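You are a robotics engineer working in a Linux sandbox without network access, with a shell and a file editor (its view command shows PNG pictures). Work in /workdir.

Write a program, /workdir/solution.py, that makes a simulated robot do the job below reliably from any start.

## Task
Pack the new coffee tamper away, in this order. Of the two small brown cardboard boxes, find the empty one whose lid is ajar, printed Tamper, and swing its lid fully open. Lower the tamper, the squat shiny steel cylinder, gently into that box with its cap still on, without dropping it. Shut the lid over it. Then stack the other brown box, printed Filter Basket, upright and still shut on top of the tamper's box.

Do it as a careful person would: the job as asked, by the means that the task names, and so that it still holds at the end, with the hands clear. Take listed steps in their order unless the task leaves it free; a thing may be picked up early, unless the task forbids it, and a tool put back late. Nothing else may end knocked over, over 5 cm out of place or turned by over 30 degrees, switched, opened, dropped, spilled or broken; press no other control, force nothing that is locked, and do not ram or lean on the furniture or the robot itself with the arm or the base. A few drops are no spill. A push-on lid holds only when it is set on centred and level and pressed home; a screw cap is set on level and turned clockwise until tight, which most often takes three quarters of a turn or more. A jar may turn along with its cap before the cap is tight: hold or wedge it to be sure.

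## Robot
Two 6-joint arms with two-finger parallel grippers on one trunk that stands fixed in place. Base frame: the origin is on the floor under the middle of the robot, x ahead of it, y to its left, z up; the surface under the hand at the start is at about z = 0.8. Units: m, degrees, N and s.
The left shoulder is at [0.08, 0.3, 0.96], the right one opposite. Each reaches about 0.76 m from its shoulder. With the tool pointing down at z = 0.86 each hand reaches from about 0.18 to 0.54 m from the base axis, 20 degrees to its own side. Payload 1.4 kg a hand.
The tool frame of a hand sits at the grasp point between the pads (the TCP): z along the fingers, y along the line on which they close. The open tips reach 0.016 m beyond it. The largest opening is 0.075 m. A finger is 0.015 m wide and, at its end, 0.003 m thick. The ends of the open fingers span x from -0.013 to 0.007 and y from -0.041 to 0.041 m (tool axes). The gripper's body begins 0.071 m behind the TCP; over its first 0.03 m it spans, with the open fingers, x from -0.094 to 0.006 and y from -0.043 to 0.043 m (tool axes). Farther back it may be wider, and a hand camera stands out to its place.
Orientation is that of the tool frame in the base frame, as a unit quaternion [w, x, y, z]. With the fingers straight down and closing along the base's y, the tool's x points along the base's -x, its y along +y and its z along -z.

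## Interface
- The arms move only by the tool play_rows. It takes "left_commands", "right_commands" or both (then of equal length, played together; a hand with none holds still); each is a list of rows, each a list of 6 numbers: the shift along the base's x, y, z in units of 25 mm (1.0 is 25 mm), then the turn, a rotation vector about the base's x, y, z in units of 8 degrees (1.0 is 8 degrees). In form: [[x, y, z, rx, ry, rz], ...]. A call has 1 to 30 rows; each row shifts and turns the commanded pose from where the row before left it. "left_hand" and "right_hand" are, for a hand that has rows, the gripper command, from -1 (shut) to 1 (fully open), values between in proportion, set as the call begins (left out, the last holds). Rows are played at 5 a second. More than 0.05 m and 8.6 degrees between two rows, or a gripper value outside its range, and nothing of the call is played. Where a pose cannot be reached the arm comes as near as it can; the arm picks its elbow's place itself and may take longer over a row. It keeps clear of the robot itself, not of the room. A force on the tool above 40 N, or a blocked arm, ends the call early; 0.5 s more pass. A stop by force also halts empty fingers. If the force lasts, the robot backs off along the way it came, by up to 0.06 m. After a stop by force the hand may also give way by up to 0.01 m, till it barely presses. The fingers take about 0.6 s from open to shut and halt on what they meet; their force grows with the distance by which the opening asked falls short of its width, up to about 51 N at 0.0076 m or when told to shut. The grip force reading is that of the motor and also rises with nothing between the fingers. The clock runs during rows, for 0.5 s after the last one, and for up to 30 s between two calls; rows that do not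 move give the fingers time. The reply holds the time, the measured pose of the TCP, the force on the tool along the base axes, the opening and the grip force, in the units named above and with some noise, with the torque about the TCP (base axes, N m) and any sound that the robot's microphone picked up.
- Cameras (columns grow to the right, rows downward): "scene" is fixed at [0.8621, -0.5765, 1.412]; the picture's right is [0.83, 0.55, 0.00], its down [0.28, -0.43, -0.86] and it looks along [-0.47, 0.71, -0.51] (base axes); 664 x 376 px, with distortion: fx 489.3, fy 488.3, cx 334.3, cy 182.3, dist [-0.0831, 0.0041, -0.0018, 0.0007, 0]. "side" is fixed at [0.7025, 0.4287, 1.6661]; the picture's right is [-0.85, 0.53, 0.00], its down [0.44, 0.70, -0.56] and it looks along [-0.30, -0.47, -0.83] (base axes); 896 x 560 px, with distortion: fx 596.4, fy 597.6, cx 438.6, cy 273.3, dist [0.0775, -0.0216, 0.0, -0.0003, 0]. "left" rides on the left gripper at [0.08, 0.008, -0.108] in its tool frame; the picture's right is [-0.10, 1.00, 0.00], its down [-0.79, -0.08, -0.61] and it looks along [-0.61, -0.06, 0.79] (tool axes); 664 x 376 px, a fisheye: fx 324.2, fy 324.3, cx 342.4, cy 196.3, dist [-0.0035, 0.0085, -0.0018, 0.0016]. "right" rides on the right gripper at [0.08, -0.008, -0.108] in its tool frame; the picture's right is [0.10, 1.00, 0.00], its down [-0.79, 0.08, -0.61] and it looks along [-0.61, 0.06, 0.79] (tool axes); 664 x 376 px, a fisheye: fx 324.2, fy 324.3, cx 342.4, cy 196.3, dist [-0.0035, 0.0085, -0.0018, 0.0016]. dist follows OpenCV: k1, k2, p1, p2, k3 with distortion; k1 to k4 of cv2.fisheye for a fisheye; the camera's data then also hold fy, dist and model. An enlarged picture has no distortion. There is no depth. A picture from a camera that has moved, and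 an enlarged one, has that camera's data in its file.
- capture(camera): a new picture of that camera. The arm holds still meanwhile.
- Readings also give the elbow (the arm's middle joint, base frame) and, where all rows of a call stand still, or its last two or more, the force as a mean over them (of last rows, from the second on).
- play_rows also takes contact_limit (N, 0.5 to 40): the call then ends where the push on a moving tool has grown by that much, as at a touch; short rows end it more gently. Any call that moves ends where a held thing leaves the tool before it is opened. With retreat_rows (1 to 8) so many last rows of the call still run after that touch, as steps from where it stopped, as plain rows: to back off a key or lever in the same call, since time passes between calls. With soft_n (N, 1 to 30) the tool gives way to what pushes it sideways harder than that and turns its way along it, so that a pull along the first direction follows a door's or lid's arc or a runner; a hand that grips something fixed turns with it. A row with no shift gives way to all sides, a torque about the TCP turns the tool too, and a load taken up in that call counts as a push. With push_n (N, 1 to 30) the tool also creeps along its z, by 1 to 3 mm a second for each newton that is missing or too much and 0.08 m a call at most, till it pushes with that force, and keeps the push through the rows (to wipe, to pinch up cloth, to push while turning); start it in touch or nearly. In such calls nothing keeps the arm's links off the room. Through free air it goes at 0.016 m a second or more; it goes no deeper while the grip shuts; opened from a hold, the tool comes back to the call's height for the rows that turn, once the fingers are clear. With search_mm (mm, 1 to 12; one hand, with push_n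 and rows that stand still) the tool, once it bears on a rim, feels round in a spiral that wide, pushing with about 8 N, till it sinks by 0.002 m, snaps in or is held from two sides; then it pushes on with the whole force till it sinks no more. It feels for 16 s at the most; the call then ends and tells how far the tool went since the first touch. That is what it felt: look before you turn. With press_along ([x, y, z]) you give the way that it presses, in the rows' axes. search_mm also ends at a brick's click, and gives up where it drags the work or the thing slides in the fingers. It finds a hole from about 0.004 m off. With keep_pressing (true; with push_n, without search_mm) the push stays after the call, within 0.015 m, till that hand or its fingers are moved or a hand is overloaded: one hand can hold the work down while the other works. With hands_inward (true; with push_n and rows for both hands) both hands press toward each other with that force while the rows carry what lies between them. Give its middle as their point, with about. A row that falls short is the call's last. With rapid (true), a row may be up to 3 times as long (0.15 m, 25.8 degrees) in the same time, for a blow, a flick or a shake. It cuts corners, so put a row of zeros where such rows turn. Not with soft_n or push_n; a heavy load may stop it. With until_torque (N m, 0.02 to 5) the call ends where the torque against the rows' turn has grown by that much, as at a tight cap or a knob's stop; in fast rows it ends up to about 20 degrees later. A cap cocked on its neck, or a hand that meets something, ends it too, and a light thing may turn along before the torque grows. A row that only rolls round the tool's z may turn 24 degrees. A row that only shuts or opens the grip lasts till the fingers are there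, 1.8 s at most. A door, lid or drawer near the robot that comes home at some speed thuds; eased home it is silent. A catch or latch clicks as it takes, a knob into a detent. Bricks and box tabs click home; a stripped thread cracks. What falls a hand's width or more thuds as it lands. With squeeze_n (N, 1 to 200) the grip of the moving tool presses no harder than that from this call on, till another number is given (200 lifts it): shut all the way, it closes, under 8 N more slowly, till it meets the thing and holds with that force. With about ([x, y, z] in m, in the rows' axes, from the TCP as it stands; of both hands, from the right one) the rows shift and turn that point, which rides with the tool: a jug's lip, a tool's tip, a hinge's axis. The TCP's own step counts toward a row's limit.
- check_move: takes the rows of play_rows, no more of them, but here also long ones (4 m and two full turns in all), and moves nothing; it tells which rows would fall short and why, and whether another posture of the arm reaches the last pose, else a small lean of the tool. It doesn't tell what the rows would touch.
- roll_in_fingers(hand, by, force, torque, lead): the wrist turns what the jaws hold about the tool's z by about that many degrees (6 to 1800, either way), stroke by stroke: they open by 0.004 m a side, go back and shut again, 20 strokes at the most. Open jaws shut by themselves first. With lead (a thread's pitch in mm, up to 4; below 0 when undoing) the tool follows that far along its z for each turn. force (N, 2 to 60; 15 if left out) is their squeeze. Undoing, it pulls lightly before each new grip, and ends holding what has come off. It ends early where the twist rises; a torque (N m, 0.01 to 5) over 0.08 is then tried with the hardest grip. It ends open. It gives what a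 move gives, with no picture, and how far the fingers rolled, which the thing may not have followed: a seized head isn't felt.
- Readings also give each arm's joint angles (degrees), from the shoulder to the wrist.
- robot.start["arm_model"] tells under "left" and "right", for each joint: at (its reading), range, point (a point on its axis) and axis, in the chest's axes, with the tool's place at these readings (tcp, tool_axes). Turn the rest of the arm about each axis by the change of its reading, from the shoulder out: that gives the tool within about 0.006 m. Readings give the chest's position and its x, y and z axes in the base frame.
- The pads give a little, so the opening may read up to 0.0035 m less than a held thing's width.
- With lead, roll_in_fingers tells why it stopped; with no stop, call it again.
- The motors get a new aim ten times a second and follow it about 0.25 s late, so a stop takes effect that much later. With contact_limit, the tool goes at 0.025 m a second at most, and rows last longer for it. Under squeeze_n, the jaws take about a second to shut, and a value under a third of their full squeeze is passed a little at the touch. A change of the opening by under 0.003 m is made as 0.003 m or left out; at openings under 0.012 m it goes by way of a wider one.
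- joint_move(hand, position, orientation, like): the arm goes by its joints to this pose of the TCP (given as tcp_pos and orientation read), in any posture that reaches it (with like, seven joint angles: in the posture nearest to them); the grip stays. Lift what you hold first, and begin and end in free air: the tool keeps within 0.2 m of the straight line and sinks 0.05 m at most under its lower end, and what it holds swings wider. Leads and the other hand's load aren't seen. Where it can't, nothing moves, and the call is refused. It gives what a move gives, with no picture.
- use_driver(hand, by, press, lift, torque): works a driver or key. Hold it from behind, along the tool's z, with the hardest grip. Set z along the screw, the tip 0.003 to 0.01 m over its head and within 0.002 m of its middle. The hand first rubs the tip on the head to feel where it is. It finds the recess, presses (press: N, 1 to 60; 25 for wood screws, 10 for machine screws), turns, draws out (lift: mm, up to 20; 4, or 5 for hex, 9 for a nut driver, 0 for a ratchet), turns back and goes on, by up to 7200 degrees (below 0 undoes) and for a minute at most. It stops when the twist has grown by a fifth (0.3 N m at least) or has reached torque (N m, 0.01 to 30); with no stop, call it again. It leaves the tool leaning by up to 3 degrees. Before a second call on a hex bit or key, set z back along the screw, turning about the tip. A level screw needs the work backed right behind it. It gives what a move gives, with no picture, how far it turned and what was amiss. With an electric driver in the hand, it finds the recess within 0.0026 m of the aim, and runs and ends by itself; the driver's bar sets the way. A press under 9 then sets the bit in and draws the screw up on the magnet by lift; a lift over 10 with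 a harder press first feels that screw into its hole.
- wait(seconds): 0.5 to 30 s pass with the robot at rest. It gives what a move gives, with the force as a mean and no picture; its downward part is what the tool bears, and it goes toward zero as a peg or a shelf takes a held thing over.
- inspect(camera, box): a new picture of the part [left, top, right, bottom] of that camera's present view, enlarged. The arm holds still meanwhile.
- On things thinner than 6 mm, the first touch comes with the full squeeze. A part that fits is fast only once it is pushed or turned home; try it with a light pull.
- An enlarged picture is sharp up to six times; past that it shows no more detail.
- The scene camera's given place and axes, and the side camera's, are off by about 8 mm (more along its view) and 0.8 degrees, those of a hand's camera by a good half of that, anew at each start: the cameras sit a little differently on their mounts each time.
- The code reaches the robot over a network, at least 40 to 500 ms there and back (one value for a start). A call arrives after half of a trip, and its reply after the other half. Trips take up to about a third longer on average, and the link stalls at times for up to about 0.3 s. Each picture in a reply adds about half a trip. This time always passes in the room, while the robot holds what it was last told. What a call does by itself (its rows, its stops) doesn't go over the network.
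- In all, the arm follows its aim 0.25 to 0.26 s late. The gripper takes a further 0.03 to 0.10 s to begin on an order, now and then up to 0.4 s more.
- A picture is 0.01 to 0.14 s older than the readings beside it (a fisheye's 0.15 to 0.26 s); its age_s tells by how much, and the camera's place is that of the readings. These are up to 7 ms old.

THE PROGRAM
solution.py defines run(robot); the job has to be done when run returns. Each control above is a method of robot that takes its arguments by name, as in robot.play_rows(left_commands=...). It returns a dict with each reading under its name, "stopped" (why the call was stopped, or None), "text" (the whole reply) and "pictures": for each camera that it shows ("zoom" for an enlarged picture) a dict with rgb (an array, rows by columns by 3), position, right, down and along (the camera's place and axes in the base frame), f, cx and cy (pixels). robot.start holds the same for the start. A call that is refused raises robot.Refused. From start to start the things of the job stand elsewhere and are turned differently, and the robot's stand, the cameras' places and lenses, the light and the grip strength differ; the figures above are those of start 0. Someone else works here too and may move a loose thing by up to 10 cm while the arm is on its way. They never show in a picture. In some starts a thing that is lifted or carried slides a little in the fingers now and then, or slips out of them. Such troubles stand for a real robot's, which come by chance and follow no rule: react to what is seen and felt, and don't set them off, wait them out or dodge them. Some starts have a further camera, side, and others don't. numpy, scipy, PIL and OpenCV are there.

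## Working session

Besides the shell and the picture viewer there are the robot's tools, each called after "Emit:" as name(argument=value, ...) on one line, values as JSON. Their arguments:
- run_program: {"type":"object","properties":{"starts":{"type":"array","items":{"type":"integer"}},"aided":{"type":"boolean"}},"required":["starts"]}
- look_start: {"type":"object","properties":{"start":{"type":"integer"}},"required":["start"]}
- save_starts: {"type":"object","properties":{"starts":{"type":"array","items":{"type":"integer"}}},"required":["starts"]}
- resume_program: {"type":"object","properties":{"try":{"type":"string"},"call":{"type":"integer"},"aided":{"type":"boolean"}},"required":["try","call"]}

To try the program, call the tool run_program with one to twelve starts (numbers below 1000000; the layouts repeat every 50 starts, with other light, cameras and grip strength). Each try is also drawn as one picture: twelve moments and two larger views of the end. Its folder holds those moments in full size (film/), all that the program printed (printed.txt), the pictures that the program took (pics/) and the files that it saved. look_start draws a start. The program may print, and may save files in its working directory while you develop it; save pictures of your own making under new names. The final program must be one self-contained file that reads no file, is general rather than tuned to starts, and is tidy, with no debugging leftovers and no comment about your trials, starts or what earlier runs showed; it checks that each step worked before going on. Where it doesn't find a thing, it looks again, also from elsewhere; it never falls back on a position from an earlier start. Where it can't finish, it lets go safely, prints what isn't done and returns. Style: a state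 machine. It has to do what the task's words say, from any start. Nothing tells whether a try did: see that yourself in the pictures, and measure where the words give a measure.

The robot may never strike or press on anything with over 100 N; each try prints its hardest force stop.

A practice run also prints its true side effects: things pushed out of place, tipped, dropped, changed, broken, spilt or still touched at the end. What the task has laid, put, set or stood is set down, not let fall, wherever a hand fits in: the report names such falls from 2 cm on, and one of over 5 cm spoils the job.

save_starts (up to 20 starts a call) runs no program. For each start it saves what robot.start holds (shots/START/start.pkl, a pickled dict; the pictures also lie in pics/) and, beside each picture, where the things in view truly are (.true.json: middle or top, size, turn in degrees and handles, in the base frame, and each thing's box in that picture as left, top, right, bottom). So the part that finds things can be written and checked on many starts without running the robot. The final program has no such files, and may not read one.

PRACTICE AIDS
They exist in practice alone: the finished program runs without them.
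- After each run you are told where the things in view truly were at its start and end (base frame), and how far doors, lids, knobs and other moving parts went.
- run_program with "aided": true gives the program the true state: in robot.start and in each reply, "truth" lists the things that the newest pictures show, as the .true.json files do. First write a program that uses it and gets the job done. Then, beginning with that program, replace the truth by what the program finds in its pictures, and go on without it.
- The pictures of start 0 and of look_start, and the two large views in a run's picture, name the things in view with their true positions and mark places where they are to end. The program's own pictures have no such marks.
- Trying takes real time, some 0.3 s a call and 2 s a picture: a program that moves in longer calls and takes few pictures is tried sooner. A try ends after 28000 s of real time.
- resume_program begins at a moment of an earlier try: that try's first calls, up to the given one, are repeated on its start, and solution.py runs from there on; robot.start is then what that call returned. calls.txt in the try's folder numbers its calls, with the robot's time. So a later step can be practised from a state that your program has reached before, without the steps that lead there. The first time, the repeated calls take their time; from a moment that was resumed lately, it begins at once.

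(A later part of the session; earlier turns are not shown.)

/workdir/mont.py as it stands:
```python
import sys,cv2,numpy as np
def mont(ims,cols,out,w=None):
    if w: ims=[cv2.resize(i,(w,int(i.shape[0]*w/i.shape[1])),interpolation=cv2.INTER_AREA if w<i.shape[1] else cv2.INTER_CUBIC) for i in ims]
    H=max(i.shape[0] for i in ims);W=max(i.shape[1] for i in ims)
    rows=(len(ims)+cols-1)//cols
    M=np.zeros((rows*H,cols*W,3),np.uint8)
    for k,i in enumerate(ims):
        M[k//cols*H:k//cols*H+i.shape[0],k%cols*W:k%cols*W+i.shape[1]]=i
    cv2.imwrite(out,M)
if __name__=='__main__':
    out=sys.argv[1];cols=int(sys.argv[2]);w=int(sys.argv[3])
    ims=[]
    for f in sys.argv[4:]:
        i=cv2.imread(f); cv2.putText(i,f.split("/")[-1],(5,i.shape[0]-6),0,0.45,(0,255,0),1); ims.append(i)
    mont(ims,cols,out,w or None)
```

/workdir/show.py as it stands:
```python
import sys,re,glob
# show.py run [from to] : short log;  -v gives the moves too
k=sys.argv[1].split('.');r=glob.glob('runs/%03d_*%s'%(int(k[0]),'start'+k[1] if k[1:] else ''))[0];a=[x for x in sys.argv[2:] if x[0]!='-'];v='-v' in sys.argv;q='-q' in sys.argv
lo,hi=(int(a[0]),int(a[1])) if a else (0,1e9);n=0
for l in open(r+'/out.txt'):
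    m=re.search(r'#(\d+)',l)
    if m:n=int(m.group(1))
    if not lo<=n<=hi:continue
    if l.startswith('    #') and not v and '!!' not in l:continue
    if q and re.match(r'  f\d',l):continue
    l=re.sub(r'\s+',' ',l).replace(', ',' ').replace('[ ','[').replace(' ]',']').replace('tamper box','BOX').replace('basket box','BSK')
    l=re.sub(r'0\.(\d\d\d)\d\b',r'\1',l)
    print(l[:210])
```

```bash
cd /workdir && cat src/arm.py
```

```text
# ---------------------------------------------------------------- the hand's shape (tool axes, metres)

MAX_OPENING = 0.075
TIP = np.array([-0.001, 0.0, 0.016])
FINGER_OUTLINE = np.array([[-43.4, 1.9, -27.0], [-7.8, 0.4, 15.7], [5.5, 0.2, 16.0], [5.5, 3.0, 16.1],
                           [6.2, 7.4, -11.6], [7.0, 23.7, -52.9]]) / 1000
FINGER_SECTIONS = np.array([[16, -7.8, 5.5, 3.0], [-11.6, -31, 6.2, 11.0], [-27, -44, 6.5, 15.5],
                            [-53, -85, 7, 24], [-68, -94, 7, 25]]) / 1000     # z, least x, most x, thickness
HAND_BLOCKS = [block_points([-0.094, -0.045, -0.092], [0.006, 0.045, -0.068], 4),
               block_points([-0.072, -0.028, -0.19], [-0.016, 0.028, -0.092]),
               np.linspace([-0.015, 0, -0.12], [0.07, 0, -0.12], 6),
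               block_points([0.068, -0.018, -0.132], [0.095, 0.018, -0.104])]    # body, wrist, stalk, camera
LINK_RADIUS = 0.045


def finger_points(opening, side, heights):
    """Points round one finger at the given tool z."""
    low, high, thick = (np.interp(-heights, -FINGER_SECTIONS[:, 0], FINGER_SECTIONS[:, i]) for i in (1, 2, 3))
    return np.array([[x, side * (opening / 2 + y), z] for z, a, b, t in zip(heights, low, high, thick)
                     for x in np.linspace(a, b, 2 + int((b - a) / 0.015)) for y in (0, t)])


@lru_cache(16)
def finger_part(opening, side, part):
    """Points on one of a finger's two convex parts, the first being its end."""
    ends = FINGER_SECTIONS[[0, 2, 3], 0]
    return finger_points(opening, side, np.linspace(ends[part], ends[part + 1], 10))


@lru_cache(64)
def hand_shape(opening):
    """Points on the hand, and the room that each needs."""
    heights = np.r_[0.016:-0.03:-0.007, -0.04:-0.07:-0.014]
    fingers = np.vstack([finger_points(opening, side, heights) for side in (1, -1)])
    rest = np.vstack(HAND_BLOCKS)
    return np.vstack([fingers, rest]), np.r_[np.where(fingers[:, 2] > -0.03, -0.002, 0.002), np.full(len(rest), 0.008)]


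def pointing(heading, tilt):
    """Tool orientation leaning from straight down toward a heading, the fingers closing across it."""
    return about_z(heading) @ rotvec([0, -tilt, 0]) @ np.diag([-1.0, 1, -1])


def drawn_back(pose, by):
    """The tool pose drawn back along the fingers and a little upward."""
    p, R = pose
    return p + min(0.3 * by, 0.01) * UP - by * R[:, 2], R


def raised(pose, by):
    return pose[0] + by * UP, pose[1]


def eased(rows):
    """Fractions of a way, in steps that grow and shrink gently."""
    steps = np.r_[0.3, 0.7, np.ones(rows - 2), 0.7, 0.3] if rows > 2 else np.ones(rows)
    return np.cumsum(steps) / steps.sum()


def straight(start, end, speed):
    """One pose a row along the line between two poses; speed in metres a second."""
    shift, turn = end[0] - start[0], turn_between(start[1], end[1])
    rows = math.ceil(max(np.linalg.norm(shift) / (0.2 * speed), np.linalg.norm(turn) / 0.09, 0.5))
    return [(start[0] + s * shift, rotvec(s * turn) @ start[1]) for s in eased(rows)]


def paced(path):
    """Joint angles, one set a row, along a path: slower where a joint would start, turn or stop too briskly."""
    steps = abs(np.diff(path, axis=0)).max(1)
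    from_end = np.minimum(np.cumsum(steps), np.cumsum(steps[::-1])[::-1]) - steps / 2
    times = np.r_[0, np.cumsum(np.maximum(steps / np.minimum(0.025 + 0.35 * from_end, 0.11), 1))]
    rows = np.linspace(0, times[-1], 1 + math.ceil(times[-1] - 0.2))[1:]
    return np.array([np.interp(rows, times, joint) for joint in path.T]).T


# ---------------------------------------------------------------- arms

class Setback(Exception):
    """A step did not go as it should."""


class Kinematics:
    """Forward and inverse kinematics from the robot's own arm model."""

    def __init__(self, model, chest):
        used = [i for i, axis in enumerate(model["axis"]) if np.linalg.norm(axis) > 0.5]
        self.rest = np.radians(model["at"])[used]
        self.limits = np.radians(model["range"])[used].T
        self.points = np.array(model["point"])[used] + chest
        self.axes = unit(np.array(model["axis"])[used])
        self.tcp = np.array(model["tcp"]) + chest
        self.tool = Rot.from_matrix(np.array(model["tool_axes"]).T).as_matrix()
        P, A = self.points, self.axes
        wrist = P[5] + A[5] * ((P[4] - P[5]) @ A[5])
        self.base = P[0]
        self.wrist = (wrist - self.tcp) @ self.tool
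        self.shoulder = np.hypot(*(P[1] - P[0])[:2]), P[1, 2]
        self.links = [np.linalg.norm(d) for d in (P[2] - P[1], P[3] - P[2], wrist - P[3])]
        self.zero = self._angles(self.tcp, self.tool)[0]
        self.signs = np.array([np.sign((self._angles(*self.forward(self.rest + 0.05 * e)[:2])[0] - self.zero) @ e)
                               for e in np.eye(6)])

    def forward(self, q):
        """Tool position and orientation, and a point on each joint's axis with its direction."""
        R, t, points, axes = np.eye(3), np.zeros(3), [], []
        for axis, point, angle in zip(self.axes, self.points, q - self.rest):
            points.append(R @ point + t)
            axes.append(R @ axis)
            turn = rotvec(axis * angle)
            t, R = t + R @ (point - turn @ point), R @ turn
        return R @ self.tcp + t, R @ self.tool, np.array(points), np.array(axes)

    def _angles(self, p, R):
        upper, fore, drop = self.links
        x, y, z = p + R @ self.wrist - [self.base[0], self.base[1], self.shoulder[1]]
        heading = math.atan2(y, x)
        out = np.array([math.cos(heading), math.sin(heading), 0])
        across = np.array([-out[1], out[0], 0])
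        pitch = math.atan2(R[2, 2], R[:, 2] @ out)
        r, z = math.hypot(x, y) - self.shoulder[0] - drop * math.cos(pitch), z - drop * math.sin(pitch)
        spare = upper + fore - math.hypot(r, z)
        span = upper + fore - max(spare, 0.003)
        bend = math.acos(max((span ** 2 - upper ** 2 - fore ** 2) / (2 * upper * fore), -1))
        lift = math.atan2(z, r) + math.atan2(fore * math.sin(bend), upper + fore * math.cos(bend))
        swing = math.asin(min(max(R[:, 2] @ across, -1), 1))
        roll = math.atan2(R[:, 0] @ across, R[:, 1] @ across)
        return np.array([heading, lift, bend, wrap(pitch - lift + bend), swing, roll]), spare

    def spare(self, p, R):
        """How much farther the arm could stretch."""
        return self._angles(p, R)[1]

    def inverse(self, p, R):
        """The nearest joint angles, and the room left to the limits (radians; below 0 is out of reach)."""
        angles, spare = self._angles(p, R)
        q = self.rest + self.signs * wrap(angles - self.zero)
        room = min((q - self.limits[0]).min(), (self.limits[1] - q).min(), (spare - 0.003) * 10)
        return np.clip(q, self.limits[0] + 0.02, self.limits[1] - 0.02), room


class Arm:
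    """One arm with its hand and camera. Its commands make up for the joints' give and friction."""

    STIFFNESS = np.array([80.0, 80, 80, 10, 10, 10])
    FRICTION = np.radians([0.2, 0.14, 0.28, 0.27, 0.23, 0.23])
    FRICTION_PER_METRE = np.radians([0, 1.1, 0, 0, 0, 0])      # of reach: the shoulder bears the arm's weight
    SCATTER = np.radians([0.07, 0.08, 0.16, 0.16, 0.12, 0.1])

    def __init__(self, robot, side, readings):
        self.robot, self.side, self.readings = robot, side, readings
        self.kin = Kinematics(readings["arm_model"][side], np.array(readings["chest position"]))
        self.mount, self.last_look = np.zeros(6), None
        self.load, self.drag, self.target = 0.0, np.zeros(6), self.pose
        self.outward = np.sign(self.kin.base[1])
        self.rest = self.lookout(0.1, 0.21, 0.99, 25)

    def lookout(self, heading, distance, z, tilt):
        """A tool pose high over the table; the heading counts away from the other arm, the tilt is in degrees."""
        R = about_z(heading * self.outward)
        return np.r_[(self.kin.base + distance * R[:, 0])[:2], z], R @ pointing(0, np.radians(tilt))

    def aside(self):
        """The present tool pose, swung away from the middle of the table and drawn in if it is far out."""
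        p, R = self.pose
        heading = 0.25 * self.outward
        place = self.kin.base + min(self.distance_to(p), 0.48) * about_z(heading)[:, 0]
        return np.r_[place[:2], p[2]], about_z(heading - self.heading_to(p)) @ R

    @property
    def resting(self):
        return np.linalg.norm(self.pose[0] - self.rest[0]) < 0.03

    @property
    def pose(self):
        orientation = np.roll(self.readings[f"{self.side}_orientation"], -1)
        return np.array(self.readings[f"{self.side}_tcp_pos"]), Rot.from_quat(orientation).as_matrix()

    @property
    def opening(self):
        return self.readings[f"{self.side}_opening"]

    @property
    def lag(self):
        """From where the tool is to where it was sent."""
        return self.target[0] - self.pose[0]

    def heading_to(self, point):
        return math.atan2(point[1] - self.kin.base[1], point[0] - self.kin.base[0])

    def distance_to(self, point):
        return np.linalg.norm((point - self.kin.base)[..., :2], axis=-1)

    def joints(self, pose):
        return self.kin.forward(self.kin.inverse(*pose)[0])[2]

    def shape(self, pose, opening):
        """Points on the hand and along the forearm at this pose, and the room that each needs."""
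        points, room = hand_shape(round(opening, 3))
        joints = self.joints(pose)
        links = np.vstack([np.linspace(joints[2], joints[3], 6), joints[4]])
        return np.vstack([pose[0] + points @ pose[1].T, links]), np.r_[room, np.full(len(links), LINK_RADIUS)]

    # ---- moving

    def attainable(self, pose):
        """The pose, leaned outward by some degrees if need be: an arm that is quite stretched drops."""
        across = about_z(self.heading_to(pose[0]))[:, 1]
        for lean in np.radians(np.arange(0, 8, 0.25)):
            R = rotvec(-lean * across) @ pose[1]
            if self.kin.spare(pose[0], R) > 0.007:
                break
        return pose[0], R

    def _command(self, q):
        """The pose to command so that the joints come to rest at q."""
        p, _, points, axes = self.kin.forward(q)
        torque = (axes * np.cross(p - points, self.load * UP)).sum(1)
        friction = self.FRICTION + self.distance_to(p) * self.FRICTION_PER_METRE
        q = np.clip(q + torque / self.STIFFNESS + self.drag * friction, *self.kin.limits)
        return self.kin.forward(q)[:2]

    def play(self, poses, start=None, load=None, opening=None, hold=1, **options):
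        """Goes through the poses, one a row, taking up or giving off a load (N) in the first six."""
        poses = [self.attainable(pose) for pose in poses]
        path = np.array([self.kin.inverse(*pose)[0] for pose in [start or self.pose, *poses]])
        (p0, R0), before, rows = self._command(path[0]), path[0], []
        loads = [self.load, self.load if load is None else load]
        for count, q in enumerate(paced(path)):
            self.load = np.interp(count, [-1, 5], loads)
            self.drag = np.clip(self.drag + (q - before) / 0.0015, -1, 1)
            p, R = self._command(q)
            row = np.r_[(p - p0) / 0.025, np.degrees(turn_between(R0, R)) / 8]
            parts = 1 + int(max(np.linalg.norm(row[:3]) / 1.9, np.linalg.norm(row[3:]) / 1.05))
            rows += [(row / parts).tolist()] * parts
            p0, R0, before, self.target = p, R, q, poses[-1]
        if opening is not None:
            options[f"{self.side}_hand"] = float(np.clip(2 * opening / MAX_OPENING - 1, -1, 1))
        size = 30 - max(hold, 1)
        for first in range(0, len(rows) or 1, size):
            commands = rows[first:first + size] + [[0.0] * 6] * hold
            reply = self.robot.play_rows(**{f"{self.side}_commands": commands}, **options)
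            self.readings.update(reply)
            if reply["stopped"]:
                self.load, self.drag, self.target = 0.0, np.zeros(6), self.pose
                raise Setback(f"the {self.side} arm {reply['stopped']}")

    def line(self, pose, speed=0.08, **options):
        self.play(straight(self.pose, pose, speed), **options)

    def trim(self):
        """A small step toward the target by as few joints as will do, as each joint that moves adds scatter."""
        target, q = self.target, self.kin.inverse(*self.pose)[0]
        p, _, points, axes = self.kin.forward(q)
        J, steps = np.cross(axes, p - points).T, []
        for used in itertools.product((0, 1), repeat=6):
            if 1 <= sum(used) <= 3:
                step = used * np.linalg.lstsq(np.vstack([J * used, 0.05 * np.eye(6)]), np.r_[self.lag, np.zeros(6)], rcond=None)[0]
                scatter = used * self.SCATTER * np.where(step * self.drag < 0, 1.5, 1) + 0.2 * abs(step)
                steps.append((np.sum((J @ step - self.lag) ** 2) + np.sum((J * scatter) ** 2) + np.sum((0.1 * step) ** 2), step))
        self.play([self.kin.forward(q + 0.85 * min(steps, key=lambda s: s[0])[1])[:2]], hold=2)
        self.target = target

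    def reach(self, pose, speed, tolerance):
        """Goes to the pose and takes up what the joints leave of the way, till the tolerance's length of it is 1."""
        pose = self.attainable(pose)
        if np.linalg.norm(pose[0] - self.pose[0]) > 0.005 or np.linalg.norm(turn_between(self.pose[1], pose[1])) > 0.02:
            self.line(pose, speed)
        self.target, stalls = pose, 0
        for _ in range(6):
            lag = self.lag
            if np.linalg.norm(lag @ tolerance) < 1:
                break
            if stalls > 2 or np.linalg.norm(lag) > 0.022:
                self.relax()
                raise Setback(f"something is in the way of the {self.side} hand")
            self.trim()
            left = self.lag @ unit(lag)
            stalls = stalls + 1 + (left > 0.006) if left > max(0.7 * np.linalg.norm(lag), 0.0025) else 0

    def touch_down(self, most):
        """Sinks in short steps, by this much at the most, and tells whether something bears the tool."""
        for _ in range(round(most / 0.0025)):
            z = self.pose[0][2]
            self.play(straight(self.target, raised(self.target, -0.0025), 0.006), start=self.target, hold=2)
            if z - self.pose[0][2] < 0.001 and self.lag[2] < -0.0045:
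                return True
        return False

    def relax(self, load=None):
        """Stops pressing on whatever keeps the tool from its target."""
        self.play([(self.target[0] - s * self.lag, self.target[1]) for s in eased(4)], start=self.target, load=load)

    def swing(self, pose, speed):
        """Poses from here to a pose along which every joint turns evenly, so all are within reach."""
        q0, q1 = self.kin.inverse(*self.pose)[0], self.kin.inverse(*pose)[0]
        rows = max(np.linalg.norm(pose[0] - self.pose[0]) / (0.2 * speed), abs(q1 - q0).max() / (0.7 * speed), 1)
        return [self.kin.forward(q0 + s * (q1 - q0))[:2] for s in np.r_[0, eased(math.ceil(rows))]]

    def set_fingers(self, opening, force=200):
        self.play([], opening=opening, hold=7 if opening == 0 else 4, squeeze_n=force)

    # ---- seeing

    def picture(self):
        return self.robot.capture(camera=self.side)["pictures"][self.side]

    def look(self):
        p, R = self.pose
        view = View(self.picture(), self.mount, p)
        for side in (1, -1):
            for top, bottom in zip(FINGER_SECTIONS[:, 0], FINGER_SECTIONS[1:, 0]):
                view.block(p + finger_points(self.opening, side, np.linspace(top, bottom, 3)) @ R.T)
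        view.block(p + block_points([-0.094, -0.07, -0.075], [0.007, 0.07, -0.064], 6) @ R.T)
        self.last_look = view, Pose(p, R)
        return view

    def would_show(self, thing, tool, held):
        """The share of a thing's outline that the camera would show at a tool pose, past the held points."""
        (view, then), tool, pose = self.last_look, Pose(*tool), thing.pose.upright()
        P, _, _, visible = thing.model.outline(pose.local(tool.at(then.local(view.p))), pose.lid)
        return view.without([then.at(held)]).shows(view.pixels(then.at(tool.local(pose.at(P[visible]))))).mean()

    def mask(self, view):
        """Marks what this arm hides in another camera's view."""
        (p, R), joints = self.pose, self.joints(self.pose)
        ball = 0.05 * unit(block_points([-1] * 3, [1] * 3, 4))
        for a, b in zip(joints, joints[1:]):
            view.block(np.vstack([a + ball, b + ball]))
        fingers = [finger_points(self.opening, side, FINGER_SECTIONS[:, 0]) for side in (1, -1)]
        for part in HAND_BLOCKS + fingers:
            view.block(p + part @ R.T, round(0.015 * view.scale(p)))

    def calibrate(self):
        """Finds how the camera really sits on the hand from the open fingers' outline."""
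        parts = [segment(*(FINGER_OUTLINE[i:i + 2] + [0, self.opening / 2, 0]) * [1, side, 1], STEP, 0.001, 0.003)
                 for side in (1, -1) for i in range(len(FINGER_OUTLINE) - 1)]
        pic, (p, R) = self.picture(), self.pose
        P, T, kind = map(np.concatenate, zip(*parts))
        P, T, feat = p + P @ R.T, T @ R.T, features(pic["rgb"], 0.8)
        sigma = np.array([0.0027, 0.0027, 0.005, 0.004, 0.004, 0.005])
        results = []
        for shift in block_points([-0.004, -0.004, -0.007], [0.004, 0.004, 0.007]):
            x = np.r_[shift, 0, 0, 0]
            for reach in (8, 5, 3, 2):
                uv, n = View(pic, x).normals(P, T)
                offset, strength = find_edges(feat, uv, n, reach, kind)
                A = np.array([((View(pic, x + 1e-5 * e).pixels(P) - uv) * n).sum(1) / 1e-5 for e in np.eye(6)]).T
                trust, dx = strength / (strength + 0.05), np.zeros(6)
                for _ in range(5):
                    w = 2 * trust / (1 + ((offset - A @ dx) / (0.25 * reach)) ** 2)
                    dx = np.linalg.solve(A.T @ (w[:, None] * A) + np.diag(sigma ** -2), A.T @ (w * offset) - x / sigma ** 2)
                x = x + dx
            results.append((w.mean() / 2, x))
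        support, self.mount = max(results, key=lambda r: r[0])
        return support
```

```bash
cd /workdir && ls runs/029_start119 | head -30; ls runs/029_start119/film; python3 show.py 29.119 66 95 | cut -c1-210 | head -70
```

```text
calls.txt
film
film.png
fit_000.jpg
fit_001.jpg
fit_002.jpg
fit_003.jpg
fit_004.jpg
fit_005.jpg
fit_006.jpg
fit_007.jpg
fit_008.jpg
fit_009.jpg
fit_010.jpg
fit_011.jpg
fit_012.jpg
fit_013.jpg
fit_014.jpg
fit_015.jpg
fit_016.jpg
fit_017.jpg
fit_018.jpg
fit_019.jpg
fit_020.jpg
fit_021.jpg
fit_022.jpg
fit_023.jpg
fit_024.jpg
fit_025.jpg
fit_026.jpg
00_0s.png
01_21s.png
02_47s.png
03_70s.png
04_87s.png
05_113s.png
06_134s.png
07_167s.png
08_203s.png
09_229s.png
10_282s.png
11_318s.png
 f22 #67 fit tamper [4.636e+02 7.000e-01 8.007e+02] yaw -11.4 tilt [1.8 -0.7] lid 0.0 m0.70 s0.70 l0.50 v1.00 
 f23 #70 fit tamper [463.1 1.6 801.2] yaw -11.4 tilt [1.2 -1.] lid 0.0 m0.72 s0.72 l0.50 v1.00 
 f24 #73 fit tamper [463.1 1.1 801.] yaw -11.4 tilt [1.3 -1.] lid 0.0 m0.75 s0.75 l0.50 v1.00 
 f25 #75 fit tamper [4.641e+02 8.000e-01 8.005e+02] yaw -11.4 tilt [1. -1.1] lid 0.0 m0.75 s0.75 l0.50 v1.00 
 f26 #77 fit tamper [4.638e+02 7.000e-01 8.008e+02] yaw -11.4 tilt [1.2 -1.2] lid 0.0 m0.68 s0.68 l0.50 v0.84 ERR [0.3 3.3 0.8] y-0.0 l0.0 
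== LOWER_IN #77 
 f27 #79 fit tamper [462.1 -140.4 900.5] yaw -0.9 tilt [7.1 7.7] lid 0.0 m0.66 s0.66 l0.50 v0.84 ERR [4.1 4.4 1.7] y-0.0 l0.0 
 f28 #79 fit BOX [598.3 -150. 797.4] yaw 1.1 tilt [2.1 -0.5] lid 153.7 m0.78 s0.78 l0.82 v0.94 ERR [5.6 -5.5 2.4] y-2.9 l3.7 
 f29 #83 fit tamper [603.1 -150.1 883.2] yaw -0.4 tilt [2.5 -1.1] lid 0.0 m0.71 s0.71 l0.50 v0.82 ERR [1.2 -0.6 1.3] y-0.0 l0.0 
 f30 #83 fit BOX [593.3 -149.7 788.6] yaw 2.0 tilt [1.8 -0.3] lid 153.1 m0.11 s0.18 l0.26 v0.37 ERR [-124.4 9.4 -11.6] y3.0 l4.5 
LOWER_IN: the BOX isn't where it was last seen 
== RECOVER #83 
 f31 #86 fit tamper [535.1 -416.5 920.7] yaw -29.4 tilt [-1.2 -0.6] lid 0.0 m0.80 s0.80 l0.50 v0.84 ERR [1.6 -0.2 -0.5] y-0.0 l0.0 
== SURVEY #86 
 f32 #88 rec BOX [596. -141.2 803.8] yaw 8.3 tilt [-0.2 -1.6] lid 152.5 m-0.00 s0.24 l0.34 v1.00 ERR [-127.3 17.1 3.8] y9.3 l3.9 
 f33 #89 rec BSK [734. 253.2 797.3] yaw 82.0 tilt [-0.3 -0.] lid 0.0 m0.84 s0.85 l0.50 v0.96 ERR [5.7 -5.8 -2.7] y0.0 l0.0 
 f34 #90 rec BOX [802.2 21.4 801.4] yaw -133.5 tilt [0.3 0.1] lid 150.5 m0.13 s0.31 l0.41 v1.00 ERR [79.5 181.5 1.4] y-42.5 l1.9 
 f35 #91 rec BOX [730.8 -163.4 802.2] yaw -0.8 tilt [0.4 0.3] lid 148.6 m0.62 s0.72 l0.92 v1.00 ERR [8.2 -3. 2.2] y0.2 l-0.0 
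 plan None 
SURVEY: no place to take the tamper to 
== RECOVER #92 
 f36 #95 fit tamper [535.1 -414. 921.2] yaw -29.3 tilt [-1.1 -0.7] lid 0.0 m0.80 s0.80 l0.50 v0.84 ERR [1.7 2.1 -0.] y-0.0 l0.0 
== SURVEY #95 
```

```bash
cd /workdir && sed -n 76,90p runs/029_start119/calls.txt | cut -c1-260; python3 mont.py v/a.png 3 560 runs/029_start119/fit_028.jpg runs/029_start119/fit_030.jpg runs/029_start119/film/0[3-6]*.png; cat src/dev.py | head -90
```

```text
76 170.0 s play_rows
77 170.4 s capture
78 177.9 s play_rows
79 178.5 s capture
80 183.3 s play_rows
81 184.8 s play_rows
82 186.5 s play_rows
83 186.9 s capture
84 191.4 s play_rows
85 196.4 s play_rows
86 196.9 s capture
87 197.8 s capture
88 198.4 s inspect
89 199.7 s inspect
90 200.6 s inspect


# ===== DEV
import pickle, io, contextlib, traceback, time
TN = {'tamper': 'coffee tamper'}
class Rec:
    def __init__(s, robot):
        s.r = robot; s.start = robot.start; s.Refused = robot.Refused; s.log = []; s.truth = {}; s.n = 0; s.npic = 0
        s.see(robot.start); s.state = {k: v for k, v in robot.start.items() if k != 'pictures'}
    def see(s, r):
        s.fresh = {t['name'] for t in r.get('truth', [])}
        for t in r.get('truth', []): s.truth[t['name']] = t
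    def __getattr__(s, name):
        def f(**k):
            r = getattr(s.r, name)(**k); s.see(r); s.n += 1
            s.state.update({a: b for a, b in r.items() if a != 'pictures'})
            s.log.append((name, k, {a: b for a, b in s.state.items() if a != 'arm_model'}, {c: {a: b for a, b in p.items() if a != 'rgb'} for c, p in r['pictures'].items()}))
            if name == 'play_rows':
                h = 'left' if 'left_commands' in k else 'right'
                extra = [l[:170] for l in r['text'].split('\n') if not l.startswith(('left_', 'right_', 'chest', 't:', 'truth', 'stops so')) and 'joints allow' not in l and l.strip()]
                a = JOB.arms[h == 'right']; lag = (a.target[0] - np.array(r[h + '_tcp_pos'])) * 1000
                print('    #%d t%.0f %s n%d' % (s.n, r['t'], h[0], len(k[h + '_commands'])), r[h + '_tcp_pos'], 'lag', lag.round(1), 'F', r[h + '_ft_force'], 'op', r[h + '_opening'], r[h + '_finger_force'], s.brief(), *(['!!', extra] if extra else []))
            return r
        return f
    def brief(s):
        T = s.truth
        if not T: return ''
        f = lambda n: '%s/%s' % ([round(x * 1000) for x in T[n]['centre']], T[n]['tilt']) if n in s.fresh else '-'
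        return '| B%s L%s %s' % (f('tamper box'), T.get('tamper box lid', {}).get('now'), f('basket box' if JOB.packed else 'coffee tamper'))
    def pose(s, name):
        t = s.truth.get(TN.get(name, name))
        if not t or t['name'] not in s.fresh: return None
        if name == 'tamper': return Pose(np.array(t['centre']) - [0, 0, .040])
        return Pose(np.array(t['centre']) - [0, 0, t['size'][2] / 2], about_z(np.radians(t['yaw'] + 90)), np.radians(s.truth.get(name + ' lid', {}).get('now', 0)))
def overlay(v, m, p, size=300, rad=0.085, text=''):
    c = v.pixels(p.at([0, 0, 0.055])); r = rad * v.scale(p.at([0, 0, 0.055])); S = size / 2 / r
    M = np.array([[S, 0, size / 2 - S * c[0]], [0, S, size / 2 - S * c[1]]])
    im = (255 * (v.rgb[:, :, ::-1] / 255.) ** 0.75).astype(np.uint8); im[v.blocked > 0] = im[v.blocked > 0] * 0.75 + np.array([50, 0, 0])
    im = cv2.warpAffine(im, M, (size, size), flags=cv2.INTER_LINEAR)
    P, T, k, vis = m.outline(p.local(v.p), p.lid)
    for u in v.pixels(p.at(P[vis])): cv2.circle(im, tuple((np.clip(u @ M[:, :2].T + M[:, 2], -999, 999) * 4).round().astype(int)), 4, (0, 255, 0), -1, cv2.LINE_AA, 2)
    cv2.putText(im, text + ' m%.2f s%.2f v%.2f' % (p.merit, p.support, p.seen), (3, 14), 0, 0.45, (255, 255, 255), 1)
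    return im
SHOTS = []; FITS = []; DEPTH = [0]
def desc(p):
    return '%s yaw %.1f tilt %s lid %.1f m%.2f s%.2f l%.2f v%.2f' % ((p.p * 1000).round(1), np.degrees(p.yaw), np.degrees(p.R[:2, 2]).round(1), np.degrees(p.lid), p.merit, p.support, p.lid_support, p.seen)
def traced(fn):
    def g(view, model, *a):
        DEPTH[0] += 1; pose = fn(view, model, *a); DEPTH[0] -= 1
        if not DEPTH[0]:
            name = next(t.name for t in JOB.table.things if t.model is model); tp = REC.pose(name)
            err = ' ERR %s y%.1f l%.1f' % (((pose.upright().p - tp.p) * 1000).round(1), np.degrees(wrap(pose.yaw - tp.yaw, np.pi / 2)) * (name != 'tamper'), np.degrees(pose.lid - tp.lid)) if tp else ''
            print('  f%d #%d %s %s' % (len(SHOTS), REC.n, fn.__name__[:3], name), desc(pose) + err)
            SHOTS.append(overlay(view, model, pose, text='f%d' % len(SHOTS)))
            FITS.append(dict(n=REC.n, name=name, fn=fn.__name__, p=pose.p, R=pose.R, lid=pose.lid, merit=pose.merit, cam=(view.p, view.R), blocked=np.packbits(view.blocked), shape=view.blocked.shape, truth=dict(REC.truth)))
        return pose
    return g
fit = traced(fit); recognise = traced(recognise)
def stated(name):
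    fn = getattr(Job, name)
    def g(self):
        print('==', name.upper(), '#%d' % REC.n); return fn(self)
    setattr(Job, name, g)
for _s in State:
    if _s is not State.DONE: stated(_s.name.lower())
_mp = MovePlanner.plan
def _plan(self, *a):
    m = _mp(self, *a)
    print('  plan', m and (m.arm.side, round(np.degrees(m.way[1])), m.way[2], round(np.degrees(m.heading)), 'cost %.1f' % m.cost, m.place and m.place.p.round(3).tolist(), 'turn', round(np.degrees(m.turn)))); return m
MovePlanner.plan = _plan
_ps = plan_stroke
def plan_stroke(*a):
    k = _ps(*a)
    print('  plan', k and (k.arm.side, 'tilt %.0f' % np.degrees(np.arccos(-k.R[2, 2])), 'over %.0f' % np.degrees(k.overhang), k.opening)); return k
_pn = plan_nudge
def plan_nudge(*a):
    k = _pn(*a)
    print('  plan nudge', k and (k.arm.side, 'tilt %.0f' % np.degrees(np.arccos(-k.start[1][2, 2])), 'turn %.0f' % np.degrees(k.turn))); return k
def run(robot):
    global REC, JOB
    REC = Rec(robot); t0 = time.process_time()
    with open('out.txt', 'w') as f, contextlib.redirect_stdout(f):
        try:
            JOB = Job(REC); JOB.run()
        except Exception: traceback.print_exc(file=f)
        print('cpu %.0f' % (time.process_time() - t0), 'mounts', [(a.mount * 1000).round(1).tolist() for a in JOB.arms])
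    pickle.dump((REC.log, {k: v for k, v in robot.start.items() if k != 'pictures'}), open('log.pkl', 'wb'))
    pickle.dump(FITS, open('fits.pkl', 'wb'))
    for i, im in enumerate(SHOTS): cv2.imwrite('fit_%03d.jpg' % i, im)
```

View /workdir/v/a.png

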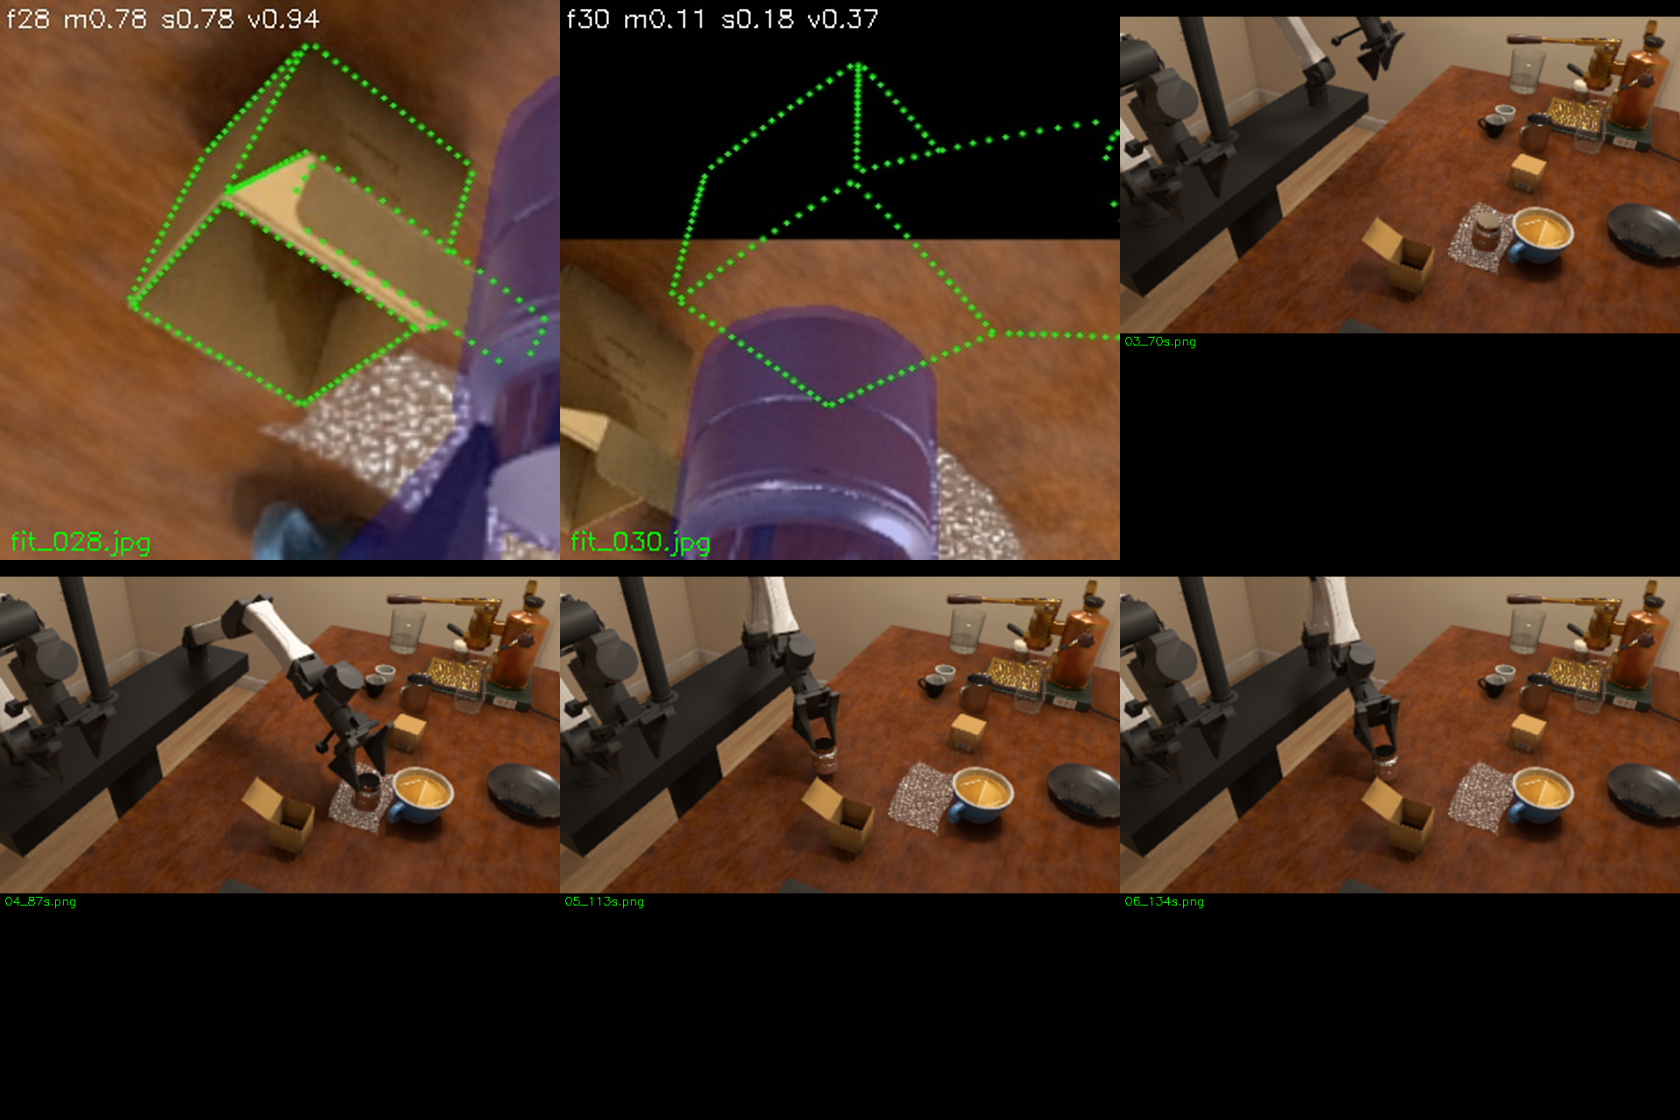

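```bash
cd /workdir && python3 show.py 29.238 40 160 | cut -c1-190 | head -120
```

```text
 f19 #41 fit BOX [318.6 -245.6 807.4] yaw -64.4 tilt [-0.4 -0.3] lid 42.0 m0.75 s0.75 l0.74 v0.92 ERR [-5.1 -6.2 7.3] y-0.4 l-0.8 
 f20 #43 fit BOX [319. -245.7 807.8] yaw -64.9 tilt [-0.8 -0.3] lid 54.4 m0.77 s0.77 l0.78 v0.92 ERR [-5.6 -6.4 7.7] y-0.9 l-0.7 
 f21 #45 fit BOX [318.3 -245.3 807.9] yaw -64.3 tilt [-0.7 -0.3] lid 79.3 m0.69 s0.69 l0.60 v0.94 ERR [-6.4 -6. 7.8] y0.7 l-0.6 
 f22 #47 fit BOX [318.1 -244.5 804.7] yaw -64.4 tilt [0.7 -1.5] lid 106.4 m0.72 s0.72 l0.68 v0.89 ERR [-3. -8.4 6.9] y0.6 l1.9 
 f23 #49 fit BOX [318.1 -244.8 804.5] yaw -65.0 tilt [1.5 -1.1] lid 129.7 m0.63 s0.63 l0.62 v0.93 ERR [-1.3 -7.7 7.5] y0.0 l2.8 
 f24 #53 fit BOX [316.4 -244.7 808.2] yaw -65.0 tilt [0.7 -1.3] lid 151.4 m0.64 s0.64 l0.71 v1.00 ERR [-4.5 -8.5 10.8] y0.0 l1.4 
== PICK #53 
 plan ('right' 61 (0.054 -0.003 0.3) 26 'cost 2.4' [0.47 -0.08 0.8] 'turn' -22) 
 f25 #55 fit tamper [646.9 1.5 807.2] yaw 0.1 tilt [0.8 -0.7] lid 0.0 m0.65 s0.65 l0.50 v0.86 ERR [-2.5 -7.9 2.5] y0.0 l0.0 
 plan ('right' 52 (0.032 0.003 0.0) 27 'cost 2.2' [0.43 0.0 0.8] 'turn' 0) 
 f26 #57 fit tamper [645.3 4.7 808.4] yaw 0.1 tilt [-0.3 -1.8] lid 0.0 m0.64 s0.64 l0.50 v1.00 ERR [-6.4 -6.7 1.9] y0.0 l0.0 
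 f27 #60 fit tamper [646.1 2.1 808.3] yaw 0.1 tilt [-0.3 -1.3] lid 0.0 m0.72 s0.72 l0.50 v0.87 ERR [-5.3 -7.8 3.2] y0.0 l0.0 
 f28 #63 fit tamper [645. 1.2 808.2] yaw 0.1 tilt [1.3 -0.9] lid 0.0 m0.72 s0.72 l0.50 v1.00 ERR [-4.9 -7.5 3.3] y0.0 l0.0 
 f29 #65 fit tamper [645.8 -0.9 807.7] yaw 0.2 tilt [2. -0.5] lid -0.0 m0.74 s0.74 l0.50 v0.85 ERR [-4.6 -7.2 2.8] y0.0 l-0.0 
== SET_ASIDE #65 
 f30 #67 fit tamper [4.311e+02 1.000e-01 8.298e+02] yaw 0.1 tilt [-0.3 0.5] lid 0.0 m0.65 s0.65 l0.50 v0.85 ERR [-4.2 -3.4 3.7] y0.0 l0.0 
 f31 #80 fit tamper [429.6 1.6 803.3] yaw 0.3 tilt [1.5 -0.5] lid 0.0 m0.64 s0.64 l0.50 v1.00 
== PICK #80 
 plan ('right' 18 (0.054 -0.003 0.3) 39 'cost 0.5' None 'turn' 6) 
 f32 #82 fit tamper [4.320e+02 -8.000e-01 8.092e+02] yaw 0.3 tilt [1.8 -0.2] lid 0.0 m0.67 s0.67 l0.50 v1.00 
 f33 #84 fit tamper [4.326e+02 -7.000e-01 8.089e+02] yaw 0.3 tilt [1.2 -0.3] lid 0.0 m0.68 s0.68 l0.50 v1.00 
 f34 #87 fit tamper [4.324e+02 -6.000e-01 8.091e+02] yaw 0.3 tilt [1.2 -0.2] lid 0.0 m0.72 s0.72 l0.50 v1.00 
 f35 #89 fit tamper [4.318e+02 6.000e-01 8.097e+02] yaw 0.2 tilt [0.8 -0.4] lid -0.0 m0.71 s0.71 l0.50 v1.00 
PICK: the fingers missed the tamper 
== RECOVER #90 
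== SURVEY #94 
 f36 #96 rec BOX [338.2 -250.1 801.6] yaw -64.4 tilt [-0. -0.4] lid 151.9 m0.63 s0.72 l0.77 v1.00 
 f37 #97 rec tamper [468.2 7.8 800.5] yaw 0.3 tilt [-0.1 -0.1] lid 0.0 m0.78 s0.78 l0.50 v1.00 
 f38 #98 rec BSK [575.8 199.5 803.4] yaw -13.0 tilt [-0.2 -0.] lid 0.0 m0.82 s0.86 l0.50 v1.00 
 f39 #99 rec BOX [778.3 12.3 781.9] yaw -45.0 tilt [-1.5 0.5] lid 136.8 m0.02 s0.36 l0.49 v1.00 
 f40 #100 rec BOX [338.2 -250.1 801.6] yaw -64.5 tilt [0. -0.4] lid 151.9 m0.61 s0.72 l0.76 v1.00 
== PICK #101 
 plan ('right' 18 (0.054 -0.003 0.3) 37 'cost 0.9' None 'turn' 8) 
 f41 #104 fit tamper [448. 11.4 808.6] yaw 0.3 tilt [1.5 0.1] lid 0.0 m0.68 s0.68 l0.50 v1.00 
 plan ('right' 18 (0.054 -0.003 0.3) 38 'cost 0.5' None 'turn' 7) 
 f42 #106 fit tamper [447.4 12.1 809.6] yaw 0.3 tilt [1.4 -0.2] lid 0.0 m0.64 s0.64 l0.50 v1.00 
 f43 #108 fit tamper [448.4 10.3 809.2] yaw 0.3 tilt [1.1 -0.] lid 0.0 m0.71 s0.71 l0.50 v1.00 
 f44 #111 fit tamper [448.8 10.7 809.8] yaw 0.3 tilt [0.9 -0.4] lid 0.0 m0.71 s0.71 l0.50 v1.00 
PICK: the fingers missed the tamper 
== RECOVER #112 
== SURVEY #116 
 f45 #118 rec BOX [338.2 -250.3 801.4] yaw -64.4 tilt [-0. -0.4] lid 151.9 m0.61 s0.71 l0.77 v1.00 
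 f46 #119 rec tamper [469.4 7. 800.7] yaw 0.3 tilt [-0.1 -0.] lid 0.0 m0.78 s0.78 l0.50 v1.00 
 f47 #120 rec BSK [575.8 199.5 803.5] yaw -12.9 tilt [-0.2 0.] lid 0.0 m0.82 s0.86 l0.50 v1.00 
 f48 #121 rec BOX [777.9 13.1 783.4] yaw -46.8 tilt [-2. 0.8] lid 135.1 m0.03 s0.34 l0.54 v1.00 
 f49 #122 rec BOX [338.2 -250.1 801.5] yaw -64.5 tilt [0. -0.4] lid 151.9 m0.61 s0.72 l0.76 v1.00 
== PICK #123 
 plan ('right' 18 (0.054 -0.003 0.3) 37 'cost 1.0' None 'turn' 8) 
 f50 #126 fit tamper [448.9 11. 808.4] yaw 0.3 tilt [1.5 -0.] lid 0.0 m0.65 s0.65 l0.50 v1.00 
 plan ('right' 18 (0.054 -0.003 0.3) 38 'cost 0.6' None 'turn' 7) 
 f51 #128 fit tamper [448.5 11.3 809.4] yaw 0.3 tilt [1.7 -0.4] lid 0.0 m0.67 s0.67 l0.50 v1.00 
 f52 #130 fit tamper [449.5 9.5 809.1] yaw 0.3 tilt [1.3 -0.4] lid 0.0 m0.69 s0.69 l0.50 v1.00 
 f53 #133 fit tamper [450.2 9.6 809.4] yaw 0.3 tilt [0.8 -0.6] lid 0.0 m0.73 s0.73 l0.50 v1.00 
PICK: the fingers missed the tamper 
== RECOVER #134 
== SURVEY #138 
 f54 #140 rec BOX [338.1 -250.8 800.9] yaw -64.2 tilt [-0.1 -0.4] lid 151.9 m0.61 s0.71 l0.81 v1.00 
 f55 #141 rec tamper [470.7 6. 800.8] yaw 0.3 tilt [-0.2 -0.] lid 0.0 m0.78 s0.78 l0.50 v1.00 
 f56 #142 rec BSK [575.8 199.5 803.4] yaw -12.9 tilt [-0.2 -0.] lid 0.0 m0.82 s0.86 l0.50 v1.00 
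 f57 #143 rec BOX [776.9 17.7 787.2] yaw -46.2 tilt [-1.1 0.1] lid 136.4 m0.03 s0.34 l0.53 v1.00 
 f58 #144 rec BOX [338.2 -250.2 801.5] yaw -64.4 tilt [-0. -0.4] lid 151.9 m0.62 s0.72 l0.79 v1.00 
== PICK #145 
 plan ('right' 18 (0.054 -0.003 0.3) 36 'cost 1.0' None 'turn' 9) 
 f59 #148 fit tamper [449.7 9.8 808.8] yaw 0.3 tilt [1.8 -0.2] lid 0.0 m0.65 s0.65 l0.50 v1.00 
 plan ('right' 18 (0.054 -0.003 0.3) 38 'cost 0.6' None 'turn' 7) 
 f60 #150 fit tamper [449.9 9.7 809.6] yaw 0.3 tilt [1.4 -0.3] lid 0.0 m0.65 s0.65 l0.50 v1.00 
 f61 #152 fit tamper [451.1 8.3 809.3] yaw 0.3 tilt [1.1 -0.2] lid 0.0 m0.70 s0.70 l0.50 v1.00 
 f62 #155 fit tamper [451.3 8.6 809.4] yaw 0.3 tilt [0.9 -0.6] lid 0.0 m0.72 s0.72 l0.50 v1.00 
 f63 #157 fit tamper [452.9 5.5 809.5] yaw 0.3 tilt [1. -0.3] lid 0.0 m0.73 s0.73 l0.50 v0.85 ERR [-2.9 -6.9 9.6] y0.0 l0.0 
== LOWER_IN #157 
 #158 t274 r n30 [455 011 922] lag [-166.4 -326.3 41.6] F [0.4 -0.3 0.8] op 0.0 41.5 | B- L150.0 - !! ['stopped in row 7 (right hand): the held thing left the tool; the commanded pose is now
LOWER_IN: the right arm stopped in row 7 (right hand): the held thing left the tool; the commanded pose is now the measured one 
== RECOVER #158 
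```

```bash
cd /workdir && python3 show.py 29.238 76 93 -v | cut -c1-230; python3 show.py 29.238 154 160 -v | cut -c1-230; python3 mont.py v/a.png 4 400 runs/029_start238/fit_0{30,31,32,35,44,62,63}.jpg
```

```text
 #76 t130 r n7 [427 001 850] lag [-2.6 -0.2 -5.9] F [-0.3 -0.3 -0.5] op 057 56.0 | B[323 -240 834]/0 L150.0 [436 6 842]/177 
 #77 t132 r n7 [426 001 849] lag [0.7 0.4 0.7] F [2.8 2.6 -2.9] op 057 56.3 | B[323 -240 834]/0 L150.0 [436 5 841]/178 
 #78 t134 r n4 [0.426 000 848] lag [1.5 1.4 1.8] F [-0.4 0.4 -3.8] op 074 0.0 | B- L150.0 - 
 #79 t137 r n10 [363 -032 913] lag [-1.1 -0.3 -3.1] F [2.7 2.1 -0.7] op 074 0.0 | B- L150.0 - 
 f31 #80 fit tamper [429.6 1.6 803.3] yaw 0.3 tilt [1.5 -0.5] lid 0.0 m0.64 s0.64 l0.50 v1.00 
== PICK #80 
 plan ('right' 18 (0.054 -0.003 0.3) 39 'cost 0.5' None 'turn' 6) 
 #81 t143 r n20 [405 -0.021 965] lag [0.6 0.8 3.] F [-4.5 -2.7 -2.1] op 074 0.2 | B- L150.0 - 
 f32 #82 fit tamper [4.320e+02 -8.000e-01 8.092e+02] yaw 0.3 tilt [1.8 -0.2] lid 0.0 m0.67 s0.67 l0.50 v1.00 
 #83 t146 r n13 [431 -005 899] lag [0.7 0.4 -0.4] F [-4.0 -2.5 -0.7] op 074 0.0 | B- L150.0 - 
 f33 #84 fit tamper [4.326e+02 -7.000e-01 8.089e+02] yaw 0.3 tilt [1.2 -0.3] lid 0.0 m0.68 s0.68 l0.50 v1.00 
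 #85 t148 r n3 [432 -004 898] lag [-1.7 -0.6 -0.3] F [-4.9 -3.8 -0.9] op 074 0.0 | B- L150.0 - 
 #86 t150 r n3 [430 -0.005 897] lag [-0.3 0.2 0.6] F [1.5 2.2 1.6] op 074 0.2 | B- L150.0 - 
 f34 #87 fit tamper [4.324e+02 -6.000e-01 8.091e+02] yaw 0.3 tilt [1.2 -0.2] lid 0.0 m0.72 s0.72 l0.50 v1.00 
 #88 t152 r n6 [427 -005 879] lag [1.7 0.5 0.4] F [2.8 1.2 0.2] op 074 0.1 | B- L150.0 - 
 f35 #89 fit tamper [4.318e+02 6.000e-01 8.097e+02] yaw 0.2 tilt [0.8 -0.4] lid -0.0 m0.71 s0.71 l0.50 v1.00 
 #90 t155 r n7 [425 -004 879] lag [3.7 -0.1 0.3] F [3.9 3.2 -0.1] op 0.0 42.4 | B[323 -240 834]/0 L150.0 [453 17 840]/180 
PICK: the fingers missed the tamper 
== RECOVER #90 
 #91 t157 r n7 [424 -004 879] lag [1.7 0.1 0.4] F [4.6 3.8 0.8] op 0.0 42.2 | B- L150.0 - 
 #92 t159 r n7 [424 -0.005 0.879] lag [1.6 0.3 0.8] F [5.1 3.6 -0.1] op 0.0 42.4 | B- L150.0 - 
 #93 t162 r n9 [413 -016 936] lag [-0.4 1.2 0.] F [-0.5 -0.6 -2.8] op 0.0 43.0 | B- L150.0 - 
 #154 t268 r n3 [449 004 880] lag [-1.1 0.2 0.1] F [2.5 3.8 0.5] op 074 0.1 | B- L150.0 - 
 f62 #155 fit tamper [451.3 8.6 809.4] yaw 0.3 tilt [0.9 -0.6] lid 0.0 m0.72 s0.72 l0.50 v1.00 
 #156 t271 r n7 [0.448 004 879] lag [0. -0.2 0.9] F [1.0 0.9 0.2] op 048 56.4 | B[323 -240 834]/0 L150.0 [457 12 840]/180 
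 f63 #157 fit tamper [452.9 5.5 809.5] yaw 0.3 tilt [1. -0.3] lid 0.0 m0.73 s0.73 l0.50 v0.85 ERR [-2.9 -6.9 9.6] y0.0 l0.0 
== LOWER_IN #157 
 #158 t274 r n30 [455 011 922] lag [-166.4 -326.3 41.6] F [0.4 -0.3 0.8] op 0.0 41.5 | B- L150.0 - !! ['stopped in row 7 (right hand): the held thing left the tool; the commanded pose is now the measured one'] 
LOWER_IN: the right arm stopped in row 7 (right hand): the held thing left the tool; the commanded pose is now the measured one 
== RECOVER #158 
 #159 t276 r n7 [455 011 922] lag [0. 0. 0.] F [-0.6 -0.2 0.4] op 0.0 41.7 | B- L150.0 - 
 #160 t278 r n7 [455 011 922] lag [0. 0. 0.] F [-0.8 -0.8 -0.6] op 0.0 42.2 | B- L150.0 - 
```

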